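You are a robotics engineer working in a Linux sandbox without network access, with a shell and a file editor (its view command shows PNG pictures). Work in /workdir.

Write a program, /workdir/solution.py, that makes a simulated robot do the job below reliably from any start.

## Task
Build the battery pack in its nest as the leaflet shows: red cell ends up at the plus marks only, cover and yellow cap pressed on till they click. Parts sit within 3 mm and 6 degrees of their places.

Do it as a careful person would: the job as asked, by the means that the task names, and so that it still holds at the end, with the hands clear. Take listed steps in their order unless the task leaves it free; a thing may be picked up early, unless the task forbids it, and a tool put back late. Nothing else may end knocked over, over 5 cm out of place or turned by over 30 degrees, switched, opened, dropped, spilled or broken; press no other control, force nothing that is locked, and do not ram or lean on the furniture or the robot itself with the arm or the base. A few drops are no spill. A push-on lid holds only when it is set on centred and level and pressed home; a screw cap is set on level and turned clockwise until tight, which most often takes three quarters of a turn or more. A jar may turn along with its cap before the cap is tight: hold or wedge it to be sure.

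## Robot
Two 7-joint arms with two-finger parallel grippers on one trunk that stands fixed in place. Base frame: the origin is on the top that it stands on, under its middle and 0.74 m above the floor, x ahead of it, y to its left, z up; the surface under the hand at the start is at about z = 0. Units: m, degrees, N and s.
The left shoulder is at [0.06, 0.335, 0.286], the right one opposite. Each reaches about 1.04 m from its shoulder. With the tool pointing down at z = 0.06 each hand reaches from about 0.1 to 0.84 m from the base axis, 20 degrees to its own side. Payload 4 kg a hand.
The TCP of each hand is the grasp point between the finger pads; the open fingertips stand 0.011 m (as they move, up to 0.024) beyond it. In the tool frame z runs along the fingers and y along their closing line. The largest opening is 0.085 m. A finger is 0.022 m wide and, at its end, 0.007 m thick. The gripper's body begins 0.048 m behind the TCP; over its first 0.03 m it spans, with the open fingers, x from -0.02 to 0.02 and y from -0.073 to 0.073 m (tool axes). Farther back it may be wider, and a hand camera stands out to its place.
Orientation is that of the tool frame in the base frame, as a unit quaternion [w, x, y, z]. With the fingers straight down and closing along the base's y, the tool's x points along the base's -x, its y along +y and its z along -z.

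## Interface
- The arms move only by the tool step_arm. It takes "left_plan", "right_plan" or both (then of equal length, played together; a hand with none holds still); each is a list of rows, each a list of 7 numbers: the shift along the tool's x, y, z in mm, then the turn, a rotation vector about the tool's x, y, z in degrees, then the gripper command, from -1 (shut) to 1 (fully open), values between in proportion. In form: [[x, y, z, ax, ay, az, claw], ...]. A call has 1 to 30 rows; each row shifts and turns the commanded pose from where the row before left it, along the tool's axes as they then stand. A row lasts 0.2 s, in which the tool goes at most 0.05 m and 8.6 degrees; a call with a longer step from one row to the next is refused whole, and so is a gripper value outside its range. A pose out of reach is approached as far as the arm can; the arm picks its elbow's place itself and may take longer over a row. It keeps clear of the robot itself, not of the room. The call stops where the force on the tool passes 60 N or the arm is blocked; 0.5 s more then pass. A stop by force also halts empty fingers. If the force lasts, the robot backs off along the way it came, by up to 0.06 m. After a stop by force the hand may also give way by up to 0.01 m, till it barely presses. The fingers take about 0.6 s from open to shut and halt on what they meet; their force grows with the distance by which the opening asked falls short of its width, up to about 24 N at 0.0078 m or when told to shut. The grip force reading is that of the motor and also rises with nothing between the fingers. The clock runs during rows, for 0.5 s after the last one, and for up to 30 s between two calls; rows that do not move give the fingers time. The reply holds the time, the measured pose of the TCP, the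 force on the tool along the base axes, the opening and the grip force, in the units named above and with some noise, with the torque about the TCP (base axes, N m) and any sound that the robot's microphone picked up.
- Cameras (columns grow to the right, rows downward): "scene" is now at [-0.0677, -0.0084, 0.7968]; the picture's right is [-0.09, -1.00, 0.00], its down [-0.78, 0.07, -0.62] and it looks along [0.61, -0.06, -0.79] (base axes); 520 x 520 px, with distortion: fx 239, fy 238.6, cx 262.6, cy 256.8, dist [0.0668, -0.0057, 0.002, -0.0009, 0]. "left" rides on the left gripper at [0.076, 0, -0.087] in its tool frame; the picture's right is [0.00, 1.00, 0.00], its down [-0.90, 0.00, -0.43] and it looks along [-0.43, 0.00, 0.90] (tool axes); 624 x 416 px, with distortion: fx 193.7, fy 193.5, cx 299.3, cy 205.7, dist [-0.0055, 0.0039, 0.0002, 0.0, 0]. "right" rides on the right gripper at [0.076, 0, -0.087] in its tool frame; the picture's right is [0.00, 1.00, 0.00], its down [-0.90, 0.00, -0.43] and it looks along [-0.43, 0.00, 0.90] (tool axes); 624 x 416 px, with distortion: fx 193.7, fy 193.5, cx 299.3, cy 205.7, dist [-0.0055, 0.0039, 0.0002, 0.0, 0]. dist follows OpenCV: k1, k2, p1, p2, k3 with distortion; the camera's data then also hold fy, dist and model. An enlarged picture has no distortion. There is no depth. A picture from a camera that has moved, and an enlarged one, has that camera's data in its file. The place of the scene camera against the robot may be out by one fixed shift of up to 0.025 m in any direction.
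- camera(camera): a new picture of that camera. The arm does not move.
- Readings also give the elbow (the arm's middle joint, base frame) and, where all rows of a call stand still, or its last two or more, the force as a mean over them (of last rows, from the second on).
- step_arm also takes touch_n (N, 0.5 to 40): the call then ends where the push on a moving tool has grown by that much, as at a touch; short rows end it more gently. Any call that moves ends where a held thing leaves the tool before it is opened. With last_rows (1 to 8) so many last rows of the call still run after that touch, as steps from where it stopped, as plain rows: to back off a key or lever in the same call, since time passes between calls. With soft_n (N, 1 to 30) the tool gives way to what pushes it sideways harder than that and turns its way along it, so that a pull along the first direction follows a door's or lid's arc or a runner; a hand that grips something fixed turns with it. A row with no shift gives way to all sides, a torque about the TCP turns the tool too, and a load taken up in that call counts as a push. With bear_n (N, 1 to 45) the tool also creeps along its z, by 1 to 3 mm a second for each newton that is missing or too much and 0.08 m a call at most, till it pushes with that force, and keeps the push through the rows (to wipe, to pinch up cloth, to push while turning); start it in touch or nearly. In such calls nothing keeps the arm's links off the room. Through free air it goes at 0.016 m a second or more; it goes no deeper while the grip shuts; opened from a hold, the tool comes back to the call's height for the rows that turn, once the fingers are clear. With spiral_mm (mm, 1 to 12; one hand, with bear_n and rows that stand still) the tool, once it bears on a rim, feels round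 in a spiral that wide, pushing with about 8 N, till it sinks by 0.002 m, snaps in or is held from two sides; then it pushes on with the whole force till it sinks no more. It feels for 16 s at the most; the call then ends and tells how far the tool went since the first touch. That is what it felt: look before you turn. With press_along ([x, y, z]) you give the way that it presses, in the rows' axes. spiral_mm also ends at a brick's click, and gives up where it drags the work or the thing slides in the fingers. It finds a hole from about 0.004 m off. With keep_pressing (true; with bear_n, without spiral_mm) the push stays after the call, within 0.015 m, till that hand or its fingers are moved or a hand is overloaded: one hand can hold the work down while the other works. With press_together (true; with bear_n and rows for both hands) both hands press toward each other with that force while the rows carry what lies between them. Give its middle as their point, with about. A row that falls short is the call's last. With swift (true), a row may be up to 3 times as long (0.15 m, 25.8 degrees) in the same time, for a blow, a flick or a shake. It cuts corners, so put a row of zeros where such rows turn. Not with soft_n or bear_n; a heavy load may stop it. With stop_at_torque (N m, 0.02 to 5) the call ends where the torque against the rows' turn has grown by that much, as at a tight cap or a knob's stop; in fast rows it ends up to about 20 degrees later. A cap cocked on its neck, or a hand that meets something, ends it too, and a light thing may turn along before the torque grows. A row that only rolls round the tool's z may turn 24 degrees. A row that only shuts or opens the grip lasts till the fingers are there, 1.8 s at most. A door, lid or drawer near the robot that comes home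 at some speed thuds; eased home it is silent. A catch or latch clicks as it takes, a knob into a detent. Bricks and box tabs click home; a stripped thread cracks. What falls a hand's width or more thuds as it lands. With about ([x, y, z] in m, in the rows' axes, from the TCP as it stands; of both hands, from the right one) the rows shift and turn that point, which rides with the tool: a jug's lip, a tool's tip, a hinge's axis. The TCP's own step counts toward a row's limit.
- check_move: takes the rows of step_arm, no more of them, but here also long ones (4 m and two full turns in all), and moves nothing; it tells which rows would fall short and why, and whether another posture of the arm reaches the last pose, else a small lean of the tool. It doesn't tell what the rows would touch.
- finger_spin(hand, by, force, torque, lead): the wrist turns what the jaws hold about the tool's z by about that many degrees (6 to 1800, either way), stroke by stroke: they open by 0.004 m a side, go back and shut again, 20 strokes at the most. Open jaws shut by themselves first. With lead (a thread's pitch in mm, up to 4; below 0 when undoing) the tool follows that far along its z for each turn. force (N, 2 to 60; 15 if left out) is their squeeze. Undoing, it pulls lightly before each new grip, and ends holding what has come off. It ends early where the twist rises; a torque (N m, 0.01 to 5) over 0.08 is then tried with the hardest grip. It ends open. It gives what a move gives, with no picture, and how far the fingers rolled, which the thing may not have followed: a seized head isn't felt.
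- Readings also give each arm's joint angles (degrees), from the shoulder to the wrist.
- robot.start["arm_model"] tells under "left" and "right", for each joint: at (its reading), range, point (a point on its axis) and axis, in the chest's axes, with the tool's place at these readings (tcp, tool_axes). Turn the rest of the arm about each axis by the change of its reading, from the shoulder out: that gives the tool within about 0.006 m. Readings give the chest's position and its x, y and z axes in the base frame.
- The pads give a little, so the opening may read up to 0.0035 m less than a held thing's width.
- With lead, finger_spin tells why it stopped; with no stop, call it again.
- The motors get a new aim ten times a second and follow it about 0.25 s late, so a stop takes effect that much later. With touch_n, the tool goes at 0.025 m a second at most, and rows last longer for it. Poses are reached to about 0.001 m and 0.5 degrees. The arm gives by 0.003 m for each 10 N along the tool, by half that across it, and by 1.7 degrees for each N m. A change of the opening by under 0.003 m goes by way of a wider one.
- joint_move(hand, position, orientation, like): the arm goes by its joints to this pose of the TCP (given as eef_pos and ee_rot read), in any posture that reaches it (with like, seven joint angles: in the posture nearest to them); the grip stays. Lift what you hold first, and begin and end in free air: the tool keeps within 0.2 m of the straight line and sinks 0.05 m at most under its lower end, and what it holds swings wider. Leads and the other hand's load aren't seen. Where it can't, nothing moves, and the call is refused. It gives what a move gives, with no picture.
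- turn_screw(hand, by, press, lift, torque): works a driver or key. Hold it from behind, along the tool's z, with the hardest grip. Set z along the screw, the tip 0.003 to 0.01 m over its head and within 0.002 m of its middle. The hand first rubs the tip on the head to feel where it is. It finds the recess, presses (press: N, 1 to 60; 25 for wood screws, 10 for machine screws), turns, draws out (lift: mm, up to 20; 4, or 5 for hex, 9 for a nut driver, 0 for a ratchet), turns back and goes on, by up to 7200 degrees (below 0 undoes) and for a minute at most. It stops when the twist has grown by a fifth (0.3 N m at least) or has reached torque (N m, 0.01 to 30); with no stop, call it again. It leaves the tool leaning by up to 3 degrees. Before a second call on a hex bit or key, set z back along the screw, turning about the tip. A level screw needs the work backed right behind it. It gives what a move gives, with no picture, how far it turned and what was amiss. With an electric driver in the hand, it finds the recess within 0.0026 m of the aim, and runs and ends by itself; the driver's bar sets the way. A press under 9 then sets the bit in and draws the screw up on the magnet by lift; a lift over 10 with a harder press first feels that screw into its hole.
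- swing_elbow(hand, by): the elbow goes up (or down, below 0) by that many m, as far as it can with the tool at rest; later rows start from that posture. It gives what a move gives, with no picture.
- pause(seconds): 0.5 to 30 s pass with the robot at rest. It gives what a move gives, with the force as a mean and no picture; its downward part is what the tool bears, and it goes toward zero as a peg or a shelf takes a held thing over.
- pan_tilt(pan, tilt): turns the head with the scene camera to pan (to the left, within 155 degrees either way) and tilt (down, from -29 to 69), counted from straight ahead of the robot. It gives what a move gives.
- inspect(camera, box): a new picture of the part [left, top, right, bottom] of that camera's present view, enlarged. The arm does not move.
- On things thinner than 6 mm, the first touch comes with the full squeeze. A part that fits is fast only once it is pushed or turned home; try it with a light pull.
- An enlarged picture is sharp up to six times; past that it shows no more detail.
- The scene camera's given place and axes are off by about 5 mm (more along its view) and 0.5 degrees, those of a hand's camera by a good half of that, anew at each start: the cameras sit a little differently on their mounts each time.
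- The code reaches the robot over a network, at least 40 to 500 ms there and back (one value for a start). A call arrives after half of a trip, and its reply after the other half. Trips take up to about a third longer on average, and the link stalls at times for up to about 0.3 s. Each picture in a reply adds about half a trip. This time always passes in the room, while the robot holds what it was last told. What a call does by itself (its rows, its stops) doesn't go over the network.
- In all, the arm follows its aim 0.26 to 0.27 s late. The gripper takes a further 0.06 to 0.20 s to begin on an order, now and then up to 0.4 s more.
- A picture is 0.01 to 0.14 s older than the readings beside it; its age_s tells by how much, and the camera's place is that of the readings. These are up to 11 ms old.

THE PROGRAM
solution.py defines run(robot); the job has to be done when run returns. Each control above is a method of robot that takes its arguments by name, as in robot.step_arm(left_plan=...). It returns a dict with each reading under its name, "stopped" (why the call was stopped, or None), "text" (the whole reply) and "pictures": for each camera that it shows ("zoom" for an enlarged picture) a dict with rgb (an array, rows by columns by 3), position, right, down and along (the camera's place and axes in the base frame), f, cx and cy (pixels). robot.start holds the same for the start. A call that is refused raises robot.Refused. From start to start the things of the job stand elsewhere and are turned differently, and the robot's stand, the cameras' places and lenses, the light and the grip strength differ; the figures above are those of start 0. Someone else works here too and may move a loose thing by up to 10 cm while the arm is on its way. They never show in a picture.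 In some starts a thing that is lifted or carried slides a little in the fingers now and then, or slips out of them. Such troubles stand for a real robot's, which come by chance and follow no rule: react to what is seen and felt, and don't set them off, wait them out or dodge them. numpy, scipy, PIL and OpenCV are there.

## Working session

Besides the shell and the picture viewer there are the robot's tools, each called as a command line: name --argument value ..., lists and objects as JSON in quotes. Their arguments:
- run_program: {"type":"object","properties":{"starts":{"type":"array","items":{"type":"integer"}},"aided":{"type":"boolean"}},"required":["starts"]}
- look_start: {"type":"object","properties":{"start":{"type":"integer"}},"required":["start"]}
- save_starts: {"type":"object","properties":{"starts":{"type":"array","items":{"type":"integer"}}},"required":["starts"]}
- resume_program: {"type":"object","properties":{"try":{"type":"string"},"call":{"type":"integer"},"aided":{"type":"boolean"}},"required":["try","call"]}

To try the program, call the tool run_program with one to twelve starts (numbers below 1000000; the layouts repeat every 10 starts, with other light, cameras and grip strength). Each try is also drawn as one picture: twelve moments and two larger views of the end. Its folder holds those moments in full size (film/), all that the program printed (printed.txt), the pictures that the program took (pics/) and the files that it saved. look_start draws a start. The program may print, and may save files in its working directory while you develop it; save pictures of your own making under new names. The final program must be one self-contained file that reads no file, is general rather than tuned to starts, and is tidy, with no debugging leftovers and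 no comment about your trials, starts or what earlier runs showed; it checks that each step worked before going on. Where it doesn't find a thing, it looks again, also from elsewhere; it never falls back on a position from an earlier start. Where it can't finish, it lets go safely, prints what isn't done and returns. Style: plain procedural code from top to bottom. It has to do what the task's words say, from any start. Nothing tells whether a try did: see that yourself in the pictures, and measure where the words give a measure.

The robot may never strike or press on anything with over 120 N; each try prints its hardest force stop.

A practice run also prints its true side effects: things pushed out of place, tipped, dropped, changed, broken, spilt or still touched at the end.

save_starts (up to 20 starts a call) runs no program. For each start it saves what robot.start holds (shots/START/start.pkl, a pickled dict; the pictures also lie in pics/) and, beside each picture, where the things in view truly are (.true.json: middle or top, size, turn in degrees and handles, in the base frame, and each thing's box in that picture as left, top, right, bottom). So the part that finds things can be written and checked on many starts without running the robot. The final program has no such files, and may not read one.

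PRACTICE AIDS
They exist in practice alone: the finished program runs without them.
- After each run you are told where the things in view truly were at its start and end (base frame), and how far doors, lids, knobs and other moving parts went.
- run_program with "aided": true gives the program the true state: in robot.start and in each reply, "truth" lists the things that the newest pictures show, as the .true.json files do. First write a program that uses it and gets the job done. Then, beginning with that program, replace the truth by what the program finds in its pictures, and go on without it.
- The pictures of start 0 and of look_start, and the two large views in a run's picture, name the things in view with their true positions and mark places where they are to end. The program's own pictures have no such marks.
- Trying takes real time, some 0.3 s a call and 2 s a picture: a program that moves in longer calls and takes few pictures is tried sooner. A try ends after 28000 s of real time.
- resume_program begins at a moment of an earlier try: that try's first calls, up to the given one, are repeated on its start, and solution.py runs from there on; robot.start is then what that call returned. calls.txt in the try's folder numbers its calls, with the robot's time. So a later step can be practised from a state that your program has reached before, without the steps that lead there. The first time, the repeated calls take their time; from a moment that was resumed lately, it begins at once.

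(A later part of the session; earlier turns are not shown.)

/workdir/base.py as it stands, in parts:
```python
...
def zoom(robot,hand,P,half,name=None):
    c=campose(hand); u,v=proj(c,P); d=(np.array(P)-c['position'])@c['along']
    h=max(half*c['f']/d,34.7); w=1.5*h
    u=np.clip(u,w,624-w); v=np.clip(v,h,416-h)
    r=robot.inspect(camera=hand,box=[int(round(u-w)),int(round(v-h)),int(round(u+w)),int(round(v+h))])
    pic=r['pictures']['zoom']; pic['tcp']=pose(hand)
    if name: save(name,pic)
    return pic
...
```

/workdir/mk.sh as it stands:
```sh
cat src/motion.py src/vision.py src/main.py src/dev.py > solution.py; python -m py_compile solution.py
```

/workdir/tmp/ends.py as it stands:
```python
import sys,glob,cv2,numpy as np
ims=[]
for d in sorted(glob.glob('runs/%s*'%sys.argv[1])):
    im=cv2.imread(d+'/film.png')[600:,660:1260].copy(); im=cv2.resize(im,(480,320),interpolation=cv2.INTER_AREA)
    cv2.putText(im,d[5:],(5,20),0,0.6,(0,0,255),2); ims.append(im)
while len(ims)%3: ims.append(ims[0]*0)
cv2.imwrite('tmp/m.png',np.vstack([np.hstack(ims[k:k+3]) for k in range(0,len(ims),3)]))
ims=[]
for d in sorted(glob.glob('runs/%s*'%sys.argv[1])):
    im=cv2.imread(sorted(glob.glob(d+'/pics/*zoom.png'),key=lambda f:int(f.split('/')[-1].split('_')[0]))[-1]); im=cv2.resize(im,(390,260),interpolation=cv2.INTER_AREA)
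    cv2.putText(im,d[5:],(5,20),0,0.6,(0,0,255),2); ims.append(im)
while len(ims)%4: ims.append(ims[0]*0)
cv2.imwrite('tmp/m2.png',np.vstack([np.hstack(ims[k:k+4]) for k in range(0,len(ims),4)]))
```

View /workdir/tmp/m.png

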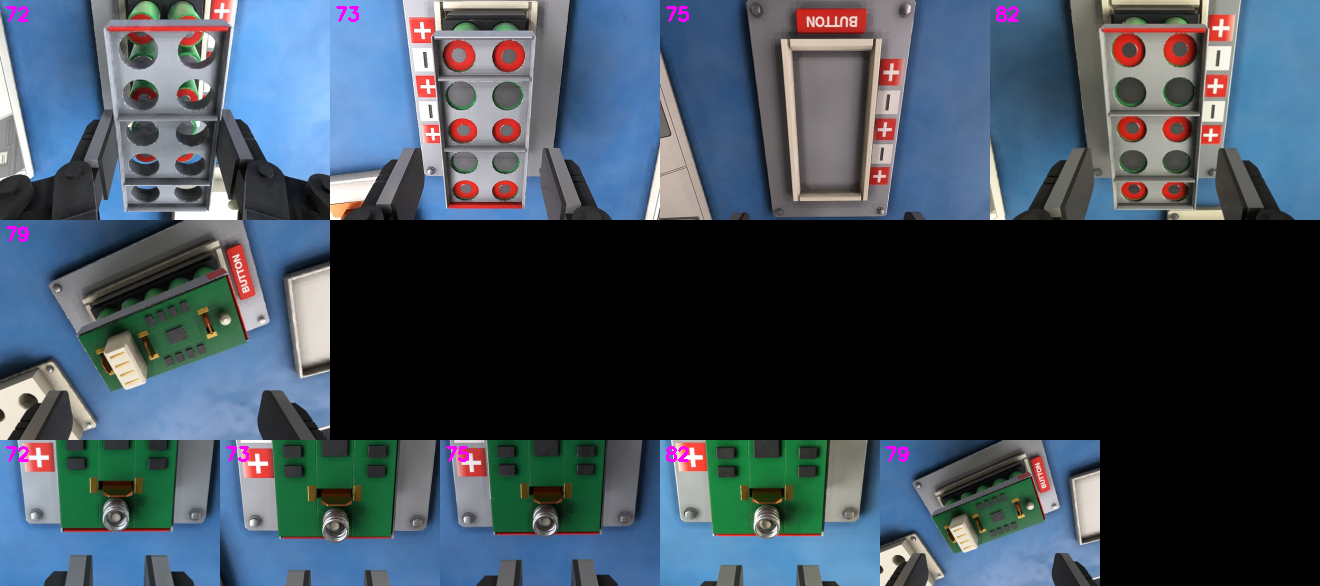

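```bash
cd /workdir && cat > tmp/sheet.py <<'EOF'
import sys,glob,cv2,numpy as np
rows=[]
for a in sys.argv[1:]:
    d,i,j=a.split(':'); F=sorted(glob.glob('runs/'+d+'/pics/*zoom.png'),key=lambda f:int(f.split('/')[-1].split('_')[0]))[int(i):int(j)]
    ims=[cv2.resize(cv2.imread(f),(228,152),interpolation=cv2.INTER_AREA) for f in F]
    for im,f in zip(ims,F): cv2.putText(im,d[-2:]+'/'+f.split('/')[-1][:-9],(5,16),0,0.5,(255,0,255),2)
    while len(ims)%6: ims.append(ims[0]*0)
    rows+=[np.hstack(ims[k:k+6]) for k in range(0,len(ims),6)]
cv2.imwrite('tmp/m.png',np.vstack(rows))
EOF
python tmp/sheet.py 032_start72:-42:-30 032_start75:-46:-34 032_start79:-18:-12
```

```text
(no output)
```

View /workdir/tmp/m.png

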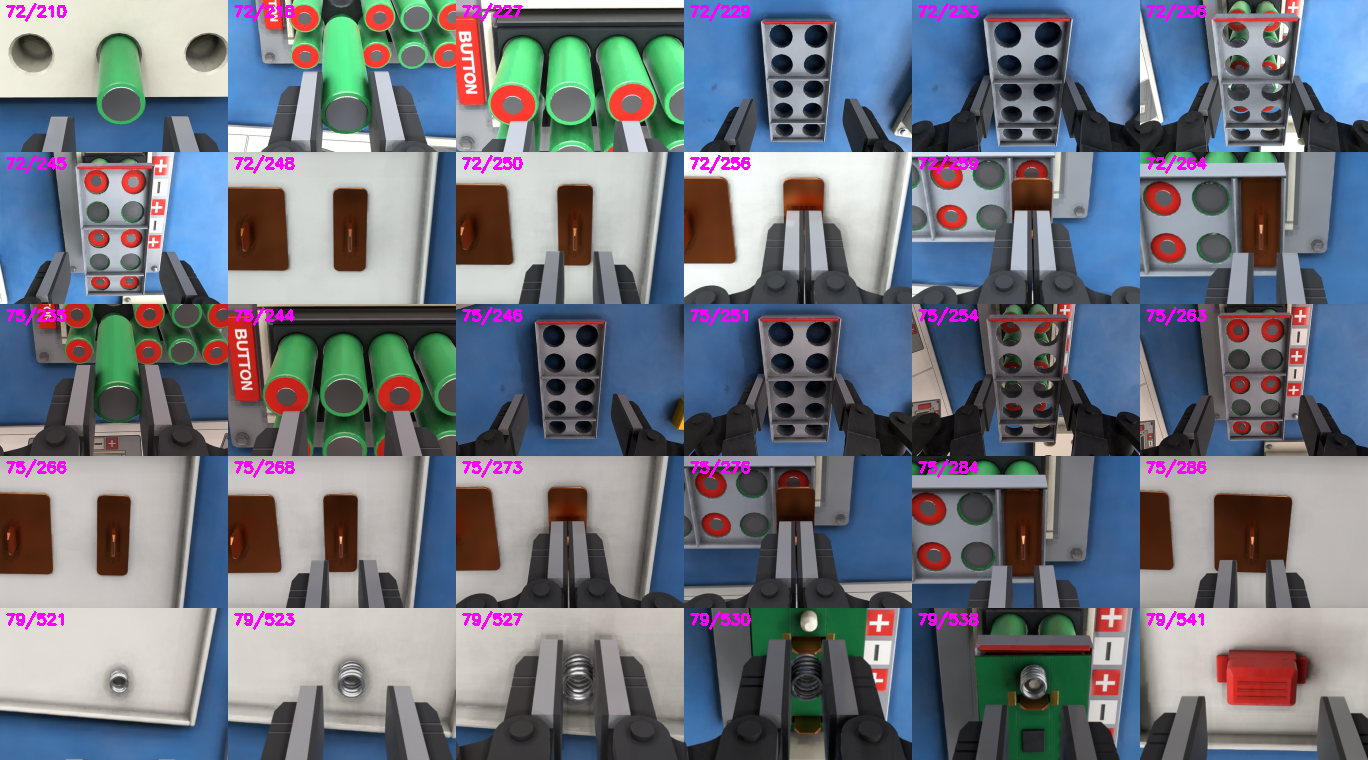

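run_program --starts '[83,84,85,86,87,88,89,90,91,92,93,94]'

```text
start 83: the program ran to its end; ended at 812 s after 373 calls; force stops 0; side effects: none; picture: runs/033_start83/film.png
truly, at the start (base frame, m): pack shell middle [0.35, -0.228, 0.012], turned 101.0 degrees; pack cell middle [0.462, -0.216, 0.039], turned 90.0 degrees; pack cell middle [0.462, -0.3, 0.039], turned 90.0 degrees; pack cell middle [0.462, -0.258, 0.039], turned 90.0 degrees; pack cell middle [0.462, -0.342, 0.039], turned 90.0 degrees; pack cell middle [0.462, -0.384, 0.039], turned 90.0 degrees; pack cell middle [0.508, -0.258, 0.039], turned 90.0 degrees; pack cell middle [0.508, -0.216, 0.039], turned 90.0 degrees; pack cell middle [0.508, -0.3, 0.039], turned 90.0 degrees; pack cell middle [0.508, -0.342, 0.039], turned 90.0 degrees; pack cell middle [0.508, -0.384, 0.039], turned 90.0 degrees; cell frame middle [0.327, -0.416, 0.008], turned 122.0 degrees; narrow bus plate middle [0.56, 0.081, 0.012], turned 98.0 degrees; wide bus plate middle [0.552, 0.133, 0.012], turned 98.0 degrees; wide bus plate middle [0.543, 0.193, 0.012], turned 98.0 degrees; protection board middle [0.37, 0.169, 0.011], turned 79.0 degrees
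truly, at the end (base frame, m): pack shell middle [0.426, -0.049, 0.02], turned 90.0 degrees; pack cell middle [0.413, -0.092, 0.043], turned 91.0 degrees; pack cell middle [0.413, -0.049, 0.043], turned 91.0 degrees; pack cell middle [0.438, -0.071, 0.043], turned 90.0 degrees; pack cell middle [0.438, -0.028, 0.043], turned 77.0 degrees; pack cell middle [0.413, -0.006, 0.043], turned 82.0 degrees; pack cell middle [0.438, -0.092, 0.043], turned 94.0 degrees; pack cell middle [0.413, -0.071, 0.043], turned 90.0 degrees; pack cell middle [0.413, -0.028, 0.043], turned 78.0 degrees; pack cell middle [0.438, -0.049, 0.043], turned 89.0 degrees; pack cell middle [0.438, -0.006, 0.043], turned 90.0 degrees; cell frame middle [0.426, -0.049, 0.074], turned 90.0 degrees; narrow bus plate middle [0.425, -0.091, 0.085], turned 90.0 degrees; wide bus plate middle [0.426, -0.059, 0.085], turned 90.0 degrees; wide bus plate middle [0.426, -0.018, 0.085], turned 90.0 degrees; protection board middle [0.426, -0.05, 0.092], turned 90.0 degrees
cell 7: the cell 7 could not be lifted

start 84: the program ran to its end; ended at 697 s after 356 calls; force stops 0; side effects: none; picture: runs/033_start84/film.png
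truly, at the start (base frame, m): pack shell middle [0.386, -0.237, 0.012], turned 83.0 degrees; pack cell middle [0.462, -0.216, 0.039], turned 90.0 degrees; pack cell middle [0.462, -0.3, 0.039], turned 90.0 degrees; pack cell middle [0.462, -0.258, 0.039], turned 90.0 degrees; pack cell middle [0.462, -0.342, 0.039], turned 90.0 degrees; pack cell middle [0.462, -0.384, 0.039], turned 90.0 degrees; pack cell middle [0.508, -0.258, 0.039], turned 90.0 degrees; pack cell middle [0.508, -0.216, 0.039], turned 90.0 degrees; pack cell middle [0.508, -0.3, 0.039], turned 90.0 degrees; pack cell middle [0.508, -0.342, 0.039], turned 90.0 degrees; pack cell middle [0.508, -0.384, 0.039], turned 90.0 degrees; cell frame middle [0.252, -0.367, 0.008], turned 93.0 degrees; narrow bus plate middle [0.55, 0.006, 0.012], turned 91.0 degrees; wide bus plate middle [0.549, 0.058, 0.012], turned 91.0 degrees; wide bus plate middle [0.549, 0.119, 0.012], turned 91.0 degrees; protection board middle [0.408, 0.138, 0.011], turned 86.0 degrees
truly, at the end (base frame, m): pack shell middle [0.425, -0.049, 0.02], turned 90.0 degrees; pack cell middle [0.413, -0.092, 0.043], turned 90.0 degrees; pack cell middle [0.413, -0.049, 0.043], turned 90.0 degrees; pack cell middle [0.438, -0.071, 0.043], turned 90.0 degrees; pack cell middle [0.438, -0.028, 0.043], turned 90.0 degrees; pack cell middle [0.413, -0.006, 0.043], turned 91.0 degrees; pack cell middle [0.438, -0.093, 0.043], turned 90.0 degrees; pack cell middle [0.413, -0.071, 0.043], turned 90.0 degrees; pack cell middle [0.413, -0.028, 0.043], turned 90.0 degrees; pack cell middle [0.438, -0.05, 0.043], turned 90.0 degrees; pack cell middle [0.438, -0.007, 0.043], turned 90.0 degrees; cell frame middle [0.426, -0.049, 0.074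], turned 90.0 degrees; narrow bus plate middle [0.426, -0.092, 0.085], turned 90.0 degrees; wide bus plate middle [0.426, -0.06, 0.085], turned 90.0 degrees; wide bus plate middle [0.426, -0.017, 0.085], turned 90.0 degrees; protection board middle [0.426, -0.049, 0.092], turned 90.0 degrees

start 85: the program ran to its end; ended at 731 s after 383 calls; force stops 0; side effects: none; picture: runs/033_start85/film.png
truly, at the start (base frame, m): pack shell middle [0.375, -0.123, 0.012], turned 98.0 degrees; pack cell middle [0.462, -0.116, 0.039], turned 90.0 degrees; pack cell middle [0.462, -0.2, 0.039], turned 90.0 degrees; pack cell middle [0.462, -0.158, 0.039], turned 90.0 degrees; pack cell middle [0.462, -0.242, 0.039], turned 90.0 degrees; pack cell middle [0.462, -0.284, 0.039], turned 90.0 degrees; pack cell middle [0.508, -0.158, 0.039], turned 90.0 degrees; pack cell middle [0.508, -0.116, 0.039], turned 90.0 degrees; pack cell middle [0.508, -0.2, 0.039], turned 90.0 degrees; pack cell middle [0.508, -0.242, 0.039], turned 90.0 degrees; pack cell middle [0.508, -0.284, 0.039], turned 90.0 degrees; cell frame middle [0.326, -0.311, 0.008], turned 77.0 degrees; narrow bus plate middle [0.558, 0.243, 0.012], turned 97.0 degrees; wide bus plate middle [0.552, 0.294, 0.012], turned 97.0 degrees; wide bus plate middle [0.544, 0.355, 0.012], turned 97.0 degrees; protection board middle [0.367, 0.227, 0.011], turned 77.0 degrees
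truly, at the end (base frame, m): pack shell middle [0.425, 0.05, 0.02], turned 90.0 degrees; pack cell middle [0.413, 0.007, 0.043], turned 45.0 degrees; pack cell middle [0.413, 0.05, 0.043], turned 91.0 degrees; pack cell middle [0.438, 0.029, 0.043], turned 45.0 degrees; pack cell middle [0.438, 0.007, 0.043], turned 91.0 degrees; pack cell middle [0.413, 0.029, 0.043], turned 45.0 degrees; pack cell middle [0.413, 0.072, 0.043], turned 90.0 degrees; pack cell middle [0.438, 0.051, 0.043], turned 91.0 degrees; cell frame middle [0.426, 0.05, 0.074], turned 90.0 degrees; narrow bus plate middle [0.426, 0.007, 0.085], turned 90.0 degrees; wide bus plate middle [0.426, 0.039, 0.085], turned 90.0 degrees; wide bus plate middle [0.425, 0.082, 0.085], turned 90.0 degrees; protection board middle [0.426, 0.05, 0.092], turned 91.0 degrees; latch spring middle [0.426, 0.093, 0.089], turned 11.0 degrees; release key middle [0.426, 0.093, 0.096], turned 90.0 degrees; pack cover middle [0.425, 0.05, 0.067], turned 90.0 degrees
cell 10: the cell 10 could not be lifted

start 86: the program ran to its end; ended at 625 s after 348 calls; force stops 0; side effects: none; picture: runs/033_start86/film.png
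truly, at the start (base frame, m): pack shell middle [0.38, -0.096, 0.012], turned 90.0 degrees; pack cell middle [0.462, -0.116, 0.039], turned 90.0 degrees; pack cell middle [0.462, -0.2, 0.039], turned 90.0 degrees; pack cell middle [0.462, -0.158, 0.039], turned 90.0 degrees; pack cell middle [0.462, -0.242, 0.039], turned 90.0 degrees; pack cell middle [0.462, -0.284, 0.039], turned 90.0 degrees; pack cell middle [0.508, -0.158, 0.039], turned 90.0 degrees; pack cell middle [0.508, -0.116, 0.039], turned 90.0 degrees; pack cell middle [0.508, -0.2, 0.039], turned 90.0 degrees; pack cell middle [0.508, -0.242, 0.039], turned 90.0 degrees; pack cell middle [0.508, -0.284, 0.039], turned 90.0 degrees; cell frame middle [0.367, -0.31, 0.008], turned 90.0 degrees; narrow bus plate middle [0.483, 0.256, 0.012], turned 78.0 degrees; wide bus plate middle [0.494, 0.307, 0.012], turned 78.0 degrees; wide bus plate middle [0.506, 0.367, 0.012], turned 78.0 degrees; protection board middle [0.365, 0.255, 0.011], turned 93.0 degrees
truly, at the end (base frame, m): pack shell middle [0.425, 0.051, 0.02], turned 90.0 degrees; pack cell middle [0.413, 0.008, 0.043], turned 45.0 degrees; pack cell middle [0.413, 0.051, 0.043], turned 90.0 degrees; pack cell middle [0.438, 0.029, 0.043], turned 45.0 degrees; pack cell middle [0.438, 0.072, 0.043], turned 90.0 degrees; pack cell middle [0.413, 0.093, 0.043], turned 90.0 degrees; pack cell middle [0.438, 0.008, 0.043], turned 91.0 degrees; pack cell middle [0.413, 0.029, 0.043], turned 45.0 degrees; pack cell middle [0.413, 0.072, 0.043], turned 90.0 degrees; pack cell middle [0.438, 0.051, 0.043], turned 90.0 degrees; pack cell middle [0.438, 0.093, 0.043], turned 90.0 degrees; cell frame middle [0.426, 0.051, 0.074], turned 90.0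 degrees; narrow bus plate middle [0.425, 0.008, 0.085], turned 90.0 degrees; wide bus plate middle [0.426, 0.04, 0.085], turned 89.0 degrees; wide bus plate middle [0.426, 0.083, 0.085], turned 89.0 degrees; protection board middle [0.426, 0.05, 0.092], turned 90.0 degrees

start 87: the program ran to its end; ended at 1259 s after 595 calls; force stops 1, the hardest at 60 N; side effects: none; picture: runs/033_start87/film.png
truly, at the start (base frame, m): pack shell middle [0.348, -0.064, 0.012], turned 114.0 degrees; pack cell middle [0.462, -0.116, 0.039], turned 90.0 degrees; pack cell middle [0.462, -0.2, 0.039], turned 90.0 degrees; pack cell middle [0.462, -0.158, 0.039], turned 90.0 degrees; pack cell middle [0.462, -0.242, 0.039], turned 90.0 degrees; pack cell middle [0.462, -0.284, 0.039], turned 90.0 degrees; pack cell middle [0.508, -0.158, 0.039], turned 90.0 degrees; pack cell middle [0.508, -0.116, 0.039], turned 90.0 degrees; pack cell middle [0.508, -0.2, 0.039], turned 90.0 degrees; pack cell middle [0.508, -0.242, 0.039], turned 90.0 degrees; pack cell middle [0.508, -0.284, 0.039], turned 90.0 degrees; cell frame middle [0.289, -0.313, 0.008], turned 79.0 degrees; narrow bus plate middle [0.461, 0.246, 0.012], turned 87.0 degrees; wide bus plate middle [0.463, 0.298, 0.012], turned 87.0 degrees; wide bus plate middle [0.466, 0.359, 0.012], turned 87.0 degrees; protection board middle [0.328, 0.158, 0.011], turned 97.0 degrees
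truly, at the end (base frame, m): pack shell middle [0.425, 0.051, 0.02], turned 90.0 degrees; pack cell middle [0.413, 0.007, 0.043], turned 44.0 degrees; pack cell middle [0.413, 0.051, 0.043], turned 90.0 degrees; pack cell middle [0.438, 0.029, 0.043], turned 46.0 degrees; pack cell middle [0.438, 0.072, 0.043], turned 90.0 degrees; pack cell middle [0.413, 0.093, 0.043], turned 102.0 degrees; pack cell middle [0.438, 0.008, 0.043], turned 90.0 degrees; pack cell middle [0.413, 0.029, 0.043], turned 45.0 degrees; pack cell middle [0.413, 0.072, 0.043], turned 90.0 degrees; pack cell middle [0.438, 0.051, 0.043], turned 90.0 degrees; pack cell middle [0.438, 0.093, 0.043], turned 90.0 degrees; cell frame middle [0.425, 0.05, 0.074], turned 90.0 degrees; narrow bus plate middle [0.426, 0.007, 0.085], turned 90.0 degrees; wide bus plate middle [0.426, 0.039, 0.085], turned 90.0 degrees; wide bus plate middle [0.426, 0.082, 0.085], turned 90.0 degrees; protection board middle [0.426, 0.05, 0.092], turned 90.0 degrees
cell 5: stopped in row 20 (right hand): the held thing left the tool; the commanded pose is now the measured one
cell 5: the fingers met something beside the cell 5
cell 5: the fingers did not close on the cell 5
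cell 5: the fingers did not close on the cell 5
cell 5: the fingers did not close on the cell 5
cell 5: the fingers did not close on the cell 5

start 88: the program ran to its end; ended at 624 s after 359 calls; force stops 0; side effects: none; picture: runs/033_start88/film.png
truly, at the start (base frame, m): pack shell middle [0.384, -0.244, 0.012], turned 74.0 degrees; pack cell middle [0.462, -0.216, 0.039], turned 90.0 degrees; pack cell middle [0.462, -0.3, 0.039], turned 90.0 degrees; pack cell middle [0.462, -0.258, 0.039], turned 90.0 degrees; pack cell middle [0.462, -0.342, 0.039], turned 90.0 degrees; pack cell middle [0.462, -0.384, 0.039], turned 90.0 degrees; pack cell middle [0.508, -0.258, 0.039], turned 90.0 degrees; pack cell middle [0.508, -0.216, 0.039], turned 90.0 degrees; pack cell middle [0.508, -0.3, 0.039], turned 90.0 degrees; pack cell middle [0.508, -0.342, 0.039], turned 90.0 degrees; pack cell middle [0.508, -0.384, 0.039], turned 90.0 degrees; cell frame middle [0.275, -0.351, 0.008], turned 72.0 degrees; narrow bus plate middle [0.562, 0.07, 0.012], turned 113.0 degrees; wide bus plate middle [0.542, 0.118, 0.012], turned 113.0 degrees; wide bus plate middle [0.518, 0.174, 0.012], turned 113.0 degrees; protection board middle [0.365, 0.099, 0.011], turned 83.0 degrees
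truly, at the end (base frame, m): pack shell middle [0.425, -0.049, 0.02], turned 90.0 degrees; pack cell middle [0.413, -0.093, 0.043], turned 90.0 degrees; pack cell middle [0.412, -0.05, 0.043], turned 90.0 degrees; pack cell middle [0.438, -0.071, 0.043], turned 90.0 degrees; pack cell middle [0.437, -0.028, 0.043], turned 90.0 degrees; pack cell middle [0.413, -0.006, 0.043], turned 90.0 degrees; pack cell middle [0.438, -0.092, 0.043], turned 89.0 degrees; pack cell middle [0.413, -0.071, 0.043], turned 99.0 degrees; pack cell middle [0.413, -0.028, 0.043], turned 90.0 degrees; pack cell middle [0.438, -0.05, 0.043], turned 90.0 degrees; pack cell middle [0.438, -0.007, 0.043], turned 90.0 degrees; cell frame middle [0.425, -0.049, 0.074], turned 90.0 degrees; narrow bus plate middle [0.425, -0.093, 0.085], turned 90.0 degrees; wide bus plate middle [0.425, -0.06, 0.085], turned 90.0 degrees; wide bus plate middle [0.426, -0.017, 0.085], turned 90.0 degrees; protection board middle [0.426, -0.05, 0.092], turned 90.0 degrees

start 89: the program ran to its end; ended at 691 s after 358 calls; force stops 0; side effects: none; picture: runs/033_start89/film.png
truly, at the start (base frame, m): pack shell middle [0.328, -0.332, 0.012], turned 105.0 degrees; pack cell middle [0.462, -0.316, 0.039], turned 90.0 degrees; pack cell middle [0.462, -0.4, 0.039], turned 90.0 degrees; pack cell middle [0.462, -0.358, 0.039], turned 90.0 degrees; pack cell middle [0.462, -0.442, 0.039], turned 90.0 degrees; pack cell middle [0.462, -0.484, 0.039], turned 90.0 degrees; pack cell middle [0.508, -0.358, 0.039], turned 90.0 degrees; pack cell middle [0.508, -0.316, 0.039], turned 90.0 degrees; pack cell middle [0.508, -0.4, 0.039], turned 90.0 degrees; pack cell middle [0.508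, -0.442, 0.039], turned 90.0 degrees; pack cell middle [0.508, -0.484, 0.039], turned 90.0 degrees; cell frame middle [0.336, -0.5, 0.008], turned 59.0 degrees; narrow bus plate middle [0.504, -0.004, 0.012], turned 85.0 degrees; wide bus plate middle [0.508, 0.048, 0.012], turned 85.0 degrees; wide bus plate middle [0.513, 0.109, 0.012], turned 85.0 degrees; protection board middle [0.374, 0.059, 0.011], turned 76.0 degrees
truly, at the end (base frame, m): pack shell middle [0.426, -0.15, 0.02], turned 90.0 degrees; pack cell middle [0.413, -0.193, 0.043], turned 90.0 degrees; pack cell middle [0.413, -0.149, 0.043], turned 90.0 degrees; pack cell middle [0.438, -0.171, 0.043], turned 89.0 degrees; pack cell middle [0.438, -0.128, 0.043], turned 91.0 degrees; pack cell middle [0.413, -0.107, 0.043], turned 90.0 degrees; pack cell middle [0.438, -0.193, 0.043], turned 90.0 degrees; pack cell middle [0.413, -0.171, 0.043], turned 91.0 degrees; pack cell middle [0.413, -0.129, 0.043], turned 91.0 degrees; pack cell middle [0.438, -0.149, 0.043], turned 90.0 degrees; pack cell middle [0.438, -0.107, 0.043], turned 90.0 degrees; cell frame middle [0.426, -0.15, 0.074], turned 90.0 degrees; narrow bus plate middle [0.426, -0.193, 0.085], turned 90.0 degrees; wide bus plate middle [0.426, -0.161, 0.085], turned 90.0 degrees; wide bus plate middle [0.426, -0.118, 0.085], turned 90.0 degrees; protection board middle [0.426, -0.15, 0.092], turned 90.0 degrees

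start 90: the program ran to its end; ended at 841 s after 372 calls; force stops 0; side effects: none; picture: runs/033_start90/film.png
truly, at the start (base frame, m): pack shell middle [0.387, -0.227, 0.012], turned 84.0 degrees; pack cell middle [0.462, -0.216, 0.039], turned 90.0 degrees; pack cell middle [0.462, -0.3, 0.039], turned 90.0 degrees; pack cell middle [0.462, -0.258, 0.039], turned 90.0 degrees; pack cell middle [0.462, -0.342, 0.039], turned 90.0 degrees; pack cell middle [0.462, -0.384, 0.039], turned 90.0 degrees; pack cell middle [0.508, -0.258, 0.039], turned 90.0 degrees; pack cell middle [0.508, -0.216, 0.039], turned 90.0 degrees; pack cell middle [0.508, -0.3, 0.039], turned 90.0 degrees; pack cell middle [0.508, -0.342, 0.039], turned 90.0 degrees; pack cell middle [0.508, -0.384, 0.039], turned 90.0 degrees; cell frame middle [0.355, -0.433, 0.008], turned 55.0 degrees; narrow bus plate middle [0.524, 0.086, 0.012], turned 86.0 degrees; wide bus plate middle [0.528, 0.138, 0.012], turned 86.0 degrees; wide bus plate middle [0.532, 0.198, 0.012], turned 86.0 degrees; protection board middle [0.4, 0.163, 0.011], turned 76.0 degrees
truly, at the end (base frame, m): pack shell middle [0.426, -0.05, 0.02], turned 90.0 degrees; pack cell middle [0.413, -0.093, 0.043], turned 91.0 degrees; pack cell middle [0.413, -0.05, 0.043], turned 90.0 degrees; pack cell middle [0.438, -0.072, 0.043], turned 90.0 degrees; pack cell middle [0.438, -0.029, 0.043], turned 90.0 degrees; pack cell middle [0.413, -0.008, 0.043], turned 90.0 degrees; pack cell middle [0.438, -0.094, 0.043], turned 90.0 degrees; pack cell middle [0.413, -0.072, 0.043], turned 90.0 degrees; pack cell middle [0.413, -0.029, 0.043], turned 90.0 degrees; pack cell middle [0.438, -0.051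, 0.043], turned 90.0 degrees; pack cell middle [0.438, -0.007, 0.043], turned 90.0 degrees; cell frame middle [0.426, -0.051, 0.074], turned 90.0 degrees; narrow bus plate middle [0.426, -0.094, 0.085], turned 90.0 degrees; wide bus plate middle [0.425, -0.061, 0.085], turned 90.0 degrees; wide bus plate middle [0.426, -0.019, 0.085], turned 90.0 degrees; protection board middle [0.425, -0.051, 0.092], turned 90.0 degrees

start 91: the program ran to its end; ended at 617 s after 359 calls; force stops 0; side effects: none; picture: runs/033_start91/film.png
truly, at the start (base frame, m): pack shell middle [0.389, -0.217, 0.012], turned 107.0 degrees; pack cell middle [0.462, -0.216, 0.039], turned 90.0 degrees; pack cell middle [0.462, -0.3, 0.039], turned 90.0 degrees; pack cell middle [0.462, -0.258, 0.039], turned 90.0 degrees; pack cell middle [0.462, -0.342, 0.039], turned 90.0 degrees; pack cell middle [0.462, -0.384, 0.039], turned 90.0 degrees; pack cell middle [0.508, -0.258, 0.039], turned 90.0 degrees; pack cell middle [0.508, -0.216, 0.039], turned 90.0 degrees; pack cell middle [0.508, -0.3, 0.039], turned 90.0 degrees; pack cell middle [0.508, -0.342, 0.039], turned 90.0 degrees; pack cell middle [0.508, -0.384, 0.039], turned 90.0 degrees; cell frame middle [0.285, -0.274, 0.008], turned 93.0 degrees; narrow bus plate middle [0.562, 0.079, 0.012], turned 91.0 degrees; wide bus plate middle [0.561, 0.131, 0.012], turned 91.0 degrees; wide bus plate middle [0.56, 0.192, 0.012], turned 91.0 degrees; protection board middle [0.404, 0.148, 0.011], turned 65.0 degrees
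truly, at the end (base frame, m): pack shell middle [0.425, -0.05, 0.02], turned 90.0 degrees; pack cell middle [0.412, -0.093, 0.043], turned 90.0 degrees; pack cell middle [0.412, -0.05, 0.043], turned 90.0 degrees; pack cell middle [0.438, -0.072, 0.043], turned 90.0 degrees; pack cell middle [0.438, -0.029, 0.043], turned 90.0 degrees; pack cell middle [0.437, -0.093, 0.043], turned 90.0 degrees; pack cell middle [0.413, -0.071, 0.043], turned 90.0 degrees; pack cell middle [0.413, -0.029, 0.043], turned 90.0 degrees; pack cell middle [0.438, -0.05, 0.043], turned 90.0 degrees; pack cell middle [0.438, -0.007, 0.043], turned 90.0 degrees; narrow bus plate middle [0.425, -0.093, 0.085], turned 89.0 degrees; wide bus plate middle [0.425, -0.061, 0.085], turned 89.0 degrees; wide bus plate middle [0.426, -0.018, 0.085], turned 89.0 degrees; protection board middle [0.425, -0.051, 0.092], turned 90.0 degrees; latch spring middle [0.426, -0.008, 0.089], turned 1.0 degrees; release key middle [0.426, -0.007, 0.096], turned 89.0 degrees

start 92: the program ran to its end; ended at 1012 s after 550 calls; force stops 0; side effects: none; picture: runs/033_start92/film.png
truly, at the start (base frame, m): pack shell middle [0.382, -0.235, 0.012], turned 107.0 degrees; pack cell middle [0.462, -0.216, 0.039], turned 90.0 degrees; pack cell middle [0.462, -0.3, 0.039], turned 90.0 degrees; pack cell middle [0.462, -0.258, 0.039], turned 90.0 degrees; pack cell middle [0.462, -0.342, 0.039], turned 90.0 degrees; pack cell middle [0.462, -0.384, 0.039], turned 90.0 degrees; pack cell middle [0.508, -0.258, 0.039], turned 90.0 degrees; pack cell middle [0.508, -0.216, 0.039], turned 90.0 degrees; pack cell middle [0.508, -0.3, 0.039], turned 90.0 degrees; pack cell middle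 [0.508, -0.342, 0.039], turned 90.0 degrees; pack cell middle [0.508, -0.384, 0.039], turned 90.0 degrees; cell frame middle [0.336, -0.385, 0.008], turned 101.0 degrees; narrow bus plate middle [0.472, 0.159, 0.012], turned 72.0 degrees; wide bus plate middle [0.489, 0.208, 0.012], turned 72.0 degrees; wide bus plate middle [0.508, 0.266, 0.012], turned 72.0 degrees; protection board middle [0.362, 0.177, 0.011], turned 90.0 degrees
truly, at the end (base frame, m): pack shell middle [0.426, -0.049, 0.02], turned 90.0 degrees; pack cell middle [0.413, -0.093, 0.043], turned 76.0 degrees; pack cell middle [0.413, -0.049, 0.043], turned 90.0 degrees; pack cell middle [0.438, -0.071, 0.043], turned 91.0 degrees; pack cell middle [0.438, -0.028, 0.043], turned 91.0 degrees; pack cell middle [0.413, -0.007, 0.043], turned 90.0 degrees; pack cell middle [0.438, -0.092, 0.043], turned 90.0 degrees; pack cell middle [0.413, -0.071, 0.043], turned 26.0 degrees; pack cell middle [0.413, -0.028, 0.043], turned 90.0 degrees; pack cell middle [0.438, -0.05, 0.043], turned 90.0 degrees; pack cell middle [0.438, -0.007, 0.043], turned 91.0 degrees; cell frame middle [0.426, -0.05, 0.074], turned 90.0 degrees; narrow bus plate middle [0.426, -0.093, 0.085], turned 90.0 degrees; wide bus plate middle [0.426, -0.061, 0.085], turned 90.0 degrees; wide bus plate middle [0.425, -0.019, 0.085], turned 90.0 degrees; protection board middle [0.425, -0.05, 0.092], turned 90.0 degrees
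cell 6: stopped in row 10 (right hand): the held thing left the tool; the commanded pose is now the measured one
button: stopped in row 16 (left hand): the held thing left the tool; the commanded pose is now the measured one
cap: the cap does not go in

start 93: the program ran to its end; ended at 874 s after 462 calls; force stops 0; side effects: none; picture: runs/033_start93/film.png
truly, at the start (base frame, m): pack shell middle [0.35, -0.228, 0.012], turned 101.0 degrees; pack cell middle [0.462, -0.216, 0.039], turned 90.0 degrees; pack cell middle [0.462, -0.3, 0.039], turned 90.0 degrees; pack cell middle [0.462, -0.258, 0.039], turned 90.0 degrees; pack cell middle [0.462, -0.342, 0.039], turned 90.0 degrees; pack cell middle [0.462, -0.384, 0.039], turned 90.0 degrees; pack cell middle [0.508, -0.258, 0.039], turned 90.0 degrees; pack cell middle [0.508, -0.216, 0.039], turned 90.0 degrees; pack cell middle [0.508, -0.3, 0.039], turned 90.0 degrees; pack cell middle [0.508, -0.342, 0.039], turned 90.0 degrees; pack cell middle [0.508, -0.384, 0.039], turned 90.0 degrees; cell frame middle [0.327, -0.415, 0.008], turned 122.0 degrees; narrow bus plate middle [0.56, 0.082, 0.012], turned 98.0 degrees; wide bus plate middle [0.552, 0.133, 0.012], turned 98.0 degrees; wide bus plate middle [0.543, 0.193, 0.012], turned 98.0 degrees; protection board middle [0.37, 0.169, 0.011], turned 79.0 degrees
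truly, at the end (base frame, m): pack shell middle [0.425, -0.05, 0.02], turned 90.0 degrees; pack cell middle [0.413, -0.094, 0.043], turned 90.0 degrees; pack cell middle [0.413, -0.05, 0.043], turned 91.0 degrees; pack cell middle [0.438, -0.072, 0.043], turned 90.0 degrees; pack cell middle [0.438, -0.029, 0.043], turned 90.0 degrees; pack cell middle [0.413, -0.008, 0.043], turned 90.0 degrees; pack cell middle [0.438, -0.094, 0.043], turned 91.0 degrees; pack cell middle [0.413, -0.072, 0.043], turned 90.0 degrees; pack cell middle [0.413, -0.029, 0.043], turned 90.0 degrees; pack cell middle [0.438, -0.05, 0.043], turned 91.0 degrees; pack cell middle [0.438, -0.008, 0.043], turned 90.0 degrees; cell frame middle [0.425, -0.05, 0.074], turned 90.0 degrees; narrow bus plate middle [0.426, -0.093, 0.085], turned 90.0 degrees; wide bus plate middle [0.425, -0.061, 0.085], turned 90.0 degrees; wide bus plate middle [0.426, -0.018, 0.085], turned 90.0 degrees; protection board middle [0.426, -0.051, 0.092], turned 90.0 degrees
cover: stopped in row 8 (left hand): the held thing left the tool; the commanded pose is now the measured one

start 94: the program ran to its end; ended at 660 s after 375 calls; force stops 0; side effects: none; picture: runs/033_start94/film.png
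truly, at the start (base frame, m): pack shell middle [0.386, -0.237, 0.012], turned 83.0 degrees; pack cell middle [0.462, -0.216, 0.039], turned 90.0 degrees; pack cell middle [0.462, -0.3, 0.039], turned 90.0 degrees; pack cell middle [0.462, -0.258, 0.039], turned 90.0 degrees; pack cell middle [0.462, -0.342, 0.039], turned 90.0 degrees; pack cell middle [0.462, -0.384, 0.039], turned 90.0 degrees; pack cell middle [0.508, -0.258, 0.039], turned 90.0 degrees; pack cell middle [0.508, -0.216, 0.039], turned 90.0 degrees; pack cell middle [0.508, -0.3, 0.039], turned 90.0 degrees; pack cell middle [0.508, -0.342, 0.039], turned 90.0 degrees; pack cell middle [0.508, -0.384, 0.039], turned 90.0 degrees; cell frame middle [0.252, -0.367, 0.008], turned 93.0 degrees; narrow bus plate middle [0.55, 0.006, 0.012], turned 91.0 degrees; wide bus plate middle [0.549, 0.058, 0.012], turned 91.0 degrees; wide bus plate middle [0.549, 0.119, 0.012], turned 91.0 degrees; protection board middle [0.408, 0.138, 0.011], turned 86.0 degrees
truly, at the end (base frame, m): pack shell middle [0.426, -0.05, 0.02], turned 90.0 degrees; pack cell middle [0.413, -0.093, 0.043], turned 90.0 degrees; pack cell middle [0.413, -0.05, 0.043], turned 90.0 degrees; pack cell middle [0.438, -0.071, 0.043], turned 90.0 degrees; pack cell middle [0.438, -0.029, 0.043], turned 90.0 degrees; pack cell middle [0.413, -0.007, 0.043], turned 90.0 degrees; pack cell middle [0.438, -0.093, 0.043], turned 91.0 degrees; pack cell middle [0.413, -0.071, 0.043], turned 92.0 degrees; pack cell middle [0.413, -0.028, 0.043], turned 90.0 degrees; pack cell middle [0.438, -0.05, 0.043], turned 90.0 degrees; pack cell middle [0.438, -0.007, 0.043], turned 90.0 degrees; narrow bus plate middle [0.426, -0.093, 0.085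], turned 90.0 degrees; wide bus plate middle [0.425, -0.061, 0.085], turned 90.0 degrees; wide bus plate middle [0.426, -0.017, 0.085], turned 90.0 degrees; protection board middle [0.426, -0.051, 0.092], turned 90.0 degrees; latch spring middle [0.426, -0.007, 0.089], turned 1.0 degrees
cell 6: the cell 6 could not be lifted
```

```bash
cd /workdir && python tmp/ends.py 033 && python - <<'EOF'
import cv2
im=cv2.imread('/workdir/tmp/m.png'); cv2.imwrite('/workdir/tmp/m.png',cv2.resize(im,None,fx=.8,fy=.8,interpolation=cv2.INTER_AREA))
EOF
grep -v "step_arm$\|inspect$" runs/033_start87/calls.txt | cut -c1-220 | head -40; echo; grep -v "step_arm$\|inspect$" runs/033_start92/calls.txt | cut -c1-160 | tail -5; ls runs/033_start87/pics/*zoom.png | sed 's/.*\///; s/_zoom.png//' | tr '\n' ' '
```

```text
1 8.8 s joint_move
2 17.7 s joint_move
236 545.4 s joint_move
308 729.2 s joint_move

1 8.7 s joint_move
2 16.7 s joint_move
151 300.8 s joint_move
361 680.4 s joint_move
378 722.1 s joint_move
007 010 012 015 018 020 023 025 029 032 034 037 040 045 048 057 060 067 074 076 083 089 092 100 107 110 118 127 129 142 145 147 149 153 155 157 159 162 164 170 173 175 177 181 183 185 187 190 199 201 203 205 208 210 218 221 223 225 229 231 239 241 244 246 249 252 260 262 265 267 270 273 275 279 281 283 286 289 291 293 295 298 300 302 304 306 308 310 312 315 317 324 331 333 335 337 339 341 349 356 358 360 362 365 371 376 384 388 395 402 404 411 419 421 427 432 435 442 448 450 456 465 467 472 475 483 486 489 493 496 504 506 508 510 515 518 526 528 530 534 537 545 547 549 553 557 565 567 569 574 577 584 586 591 594 600 608 610 615 618 627 630 635 638 649 
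```

View /workdir/tmp/m.png

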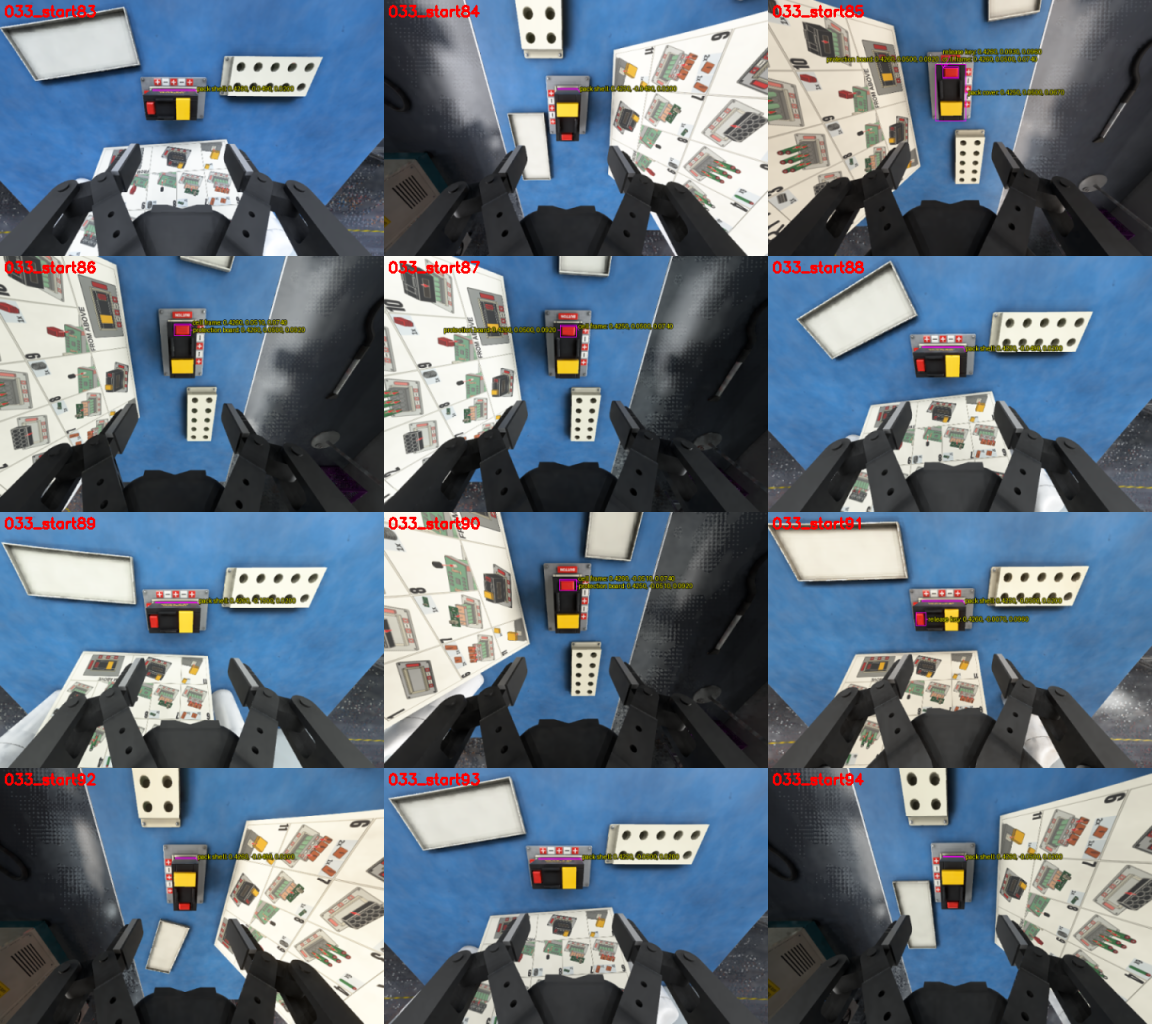

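```bash
cd /workdir && python tmp/sheet.py 033_start87:28:94 && python - <<'EOF'
import cv2
im=cv2.imread('/workdir/tmp/m.png'); h=im.shape[0]//152; im=cv2.resize(im,None,fx=.8,fy=.8,interpolation=cv2.INTER_AREA); cv2.imwrite('/workdir/tmp/m.png',im); print(im.shape)
EOF
```

```text
(1338, 1094, 3)
```

View /workdir/tmp/m.png

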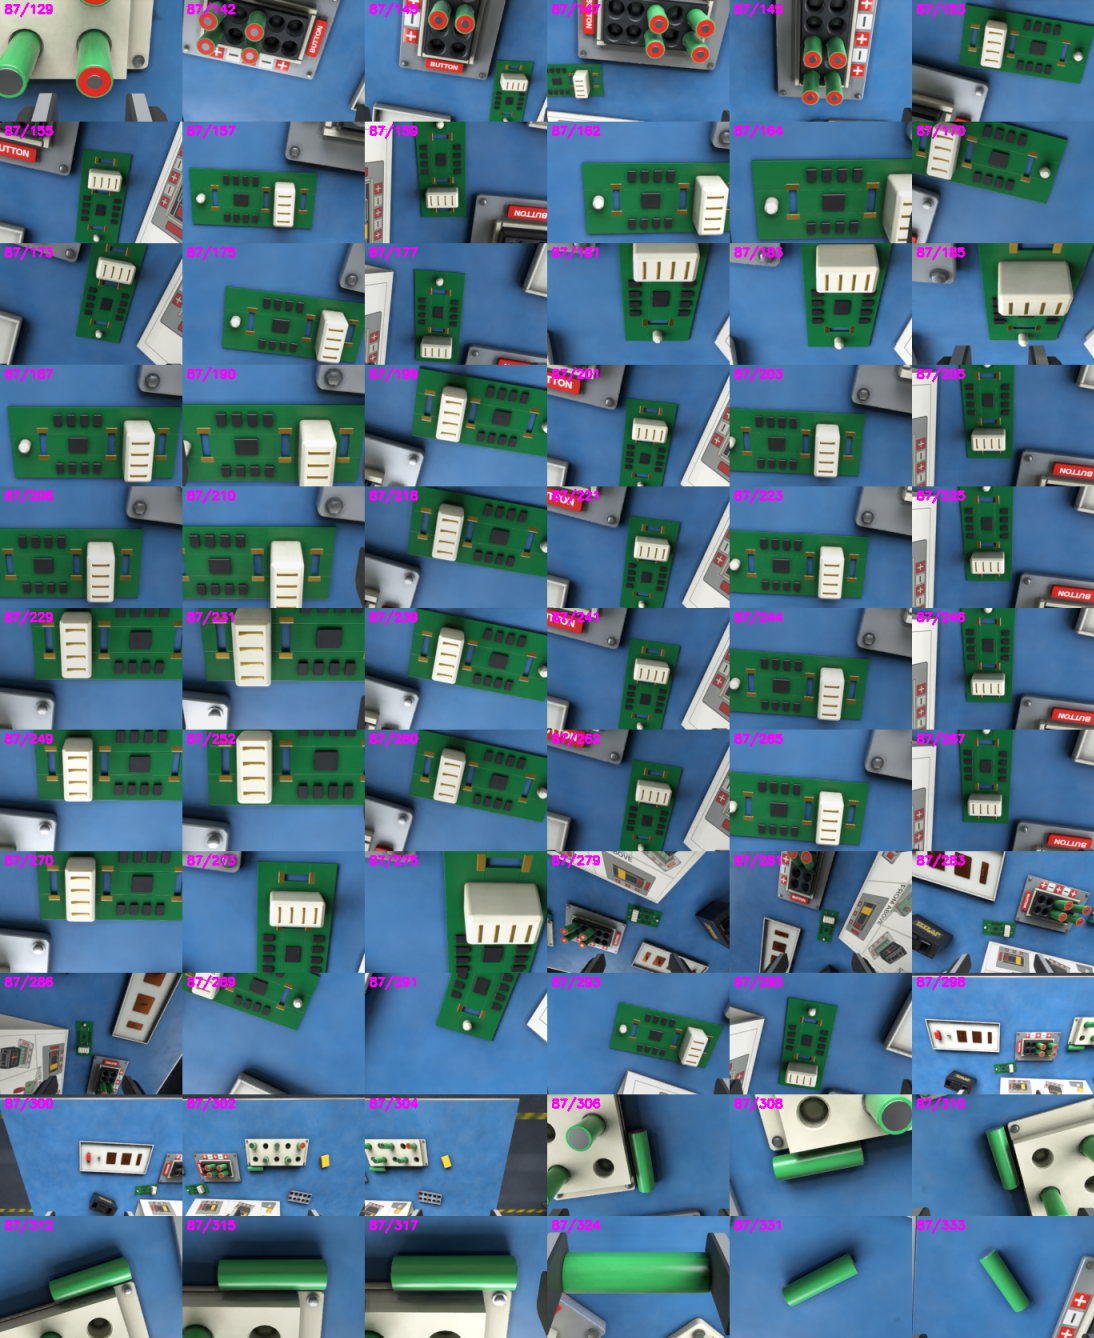

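```bash
cd /workdir && sh mk.sh
```

```text
(no output)
```

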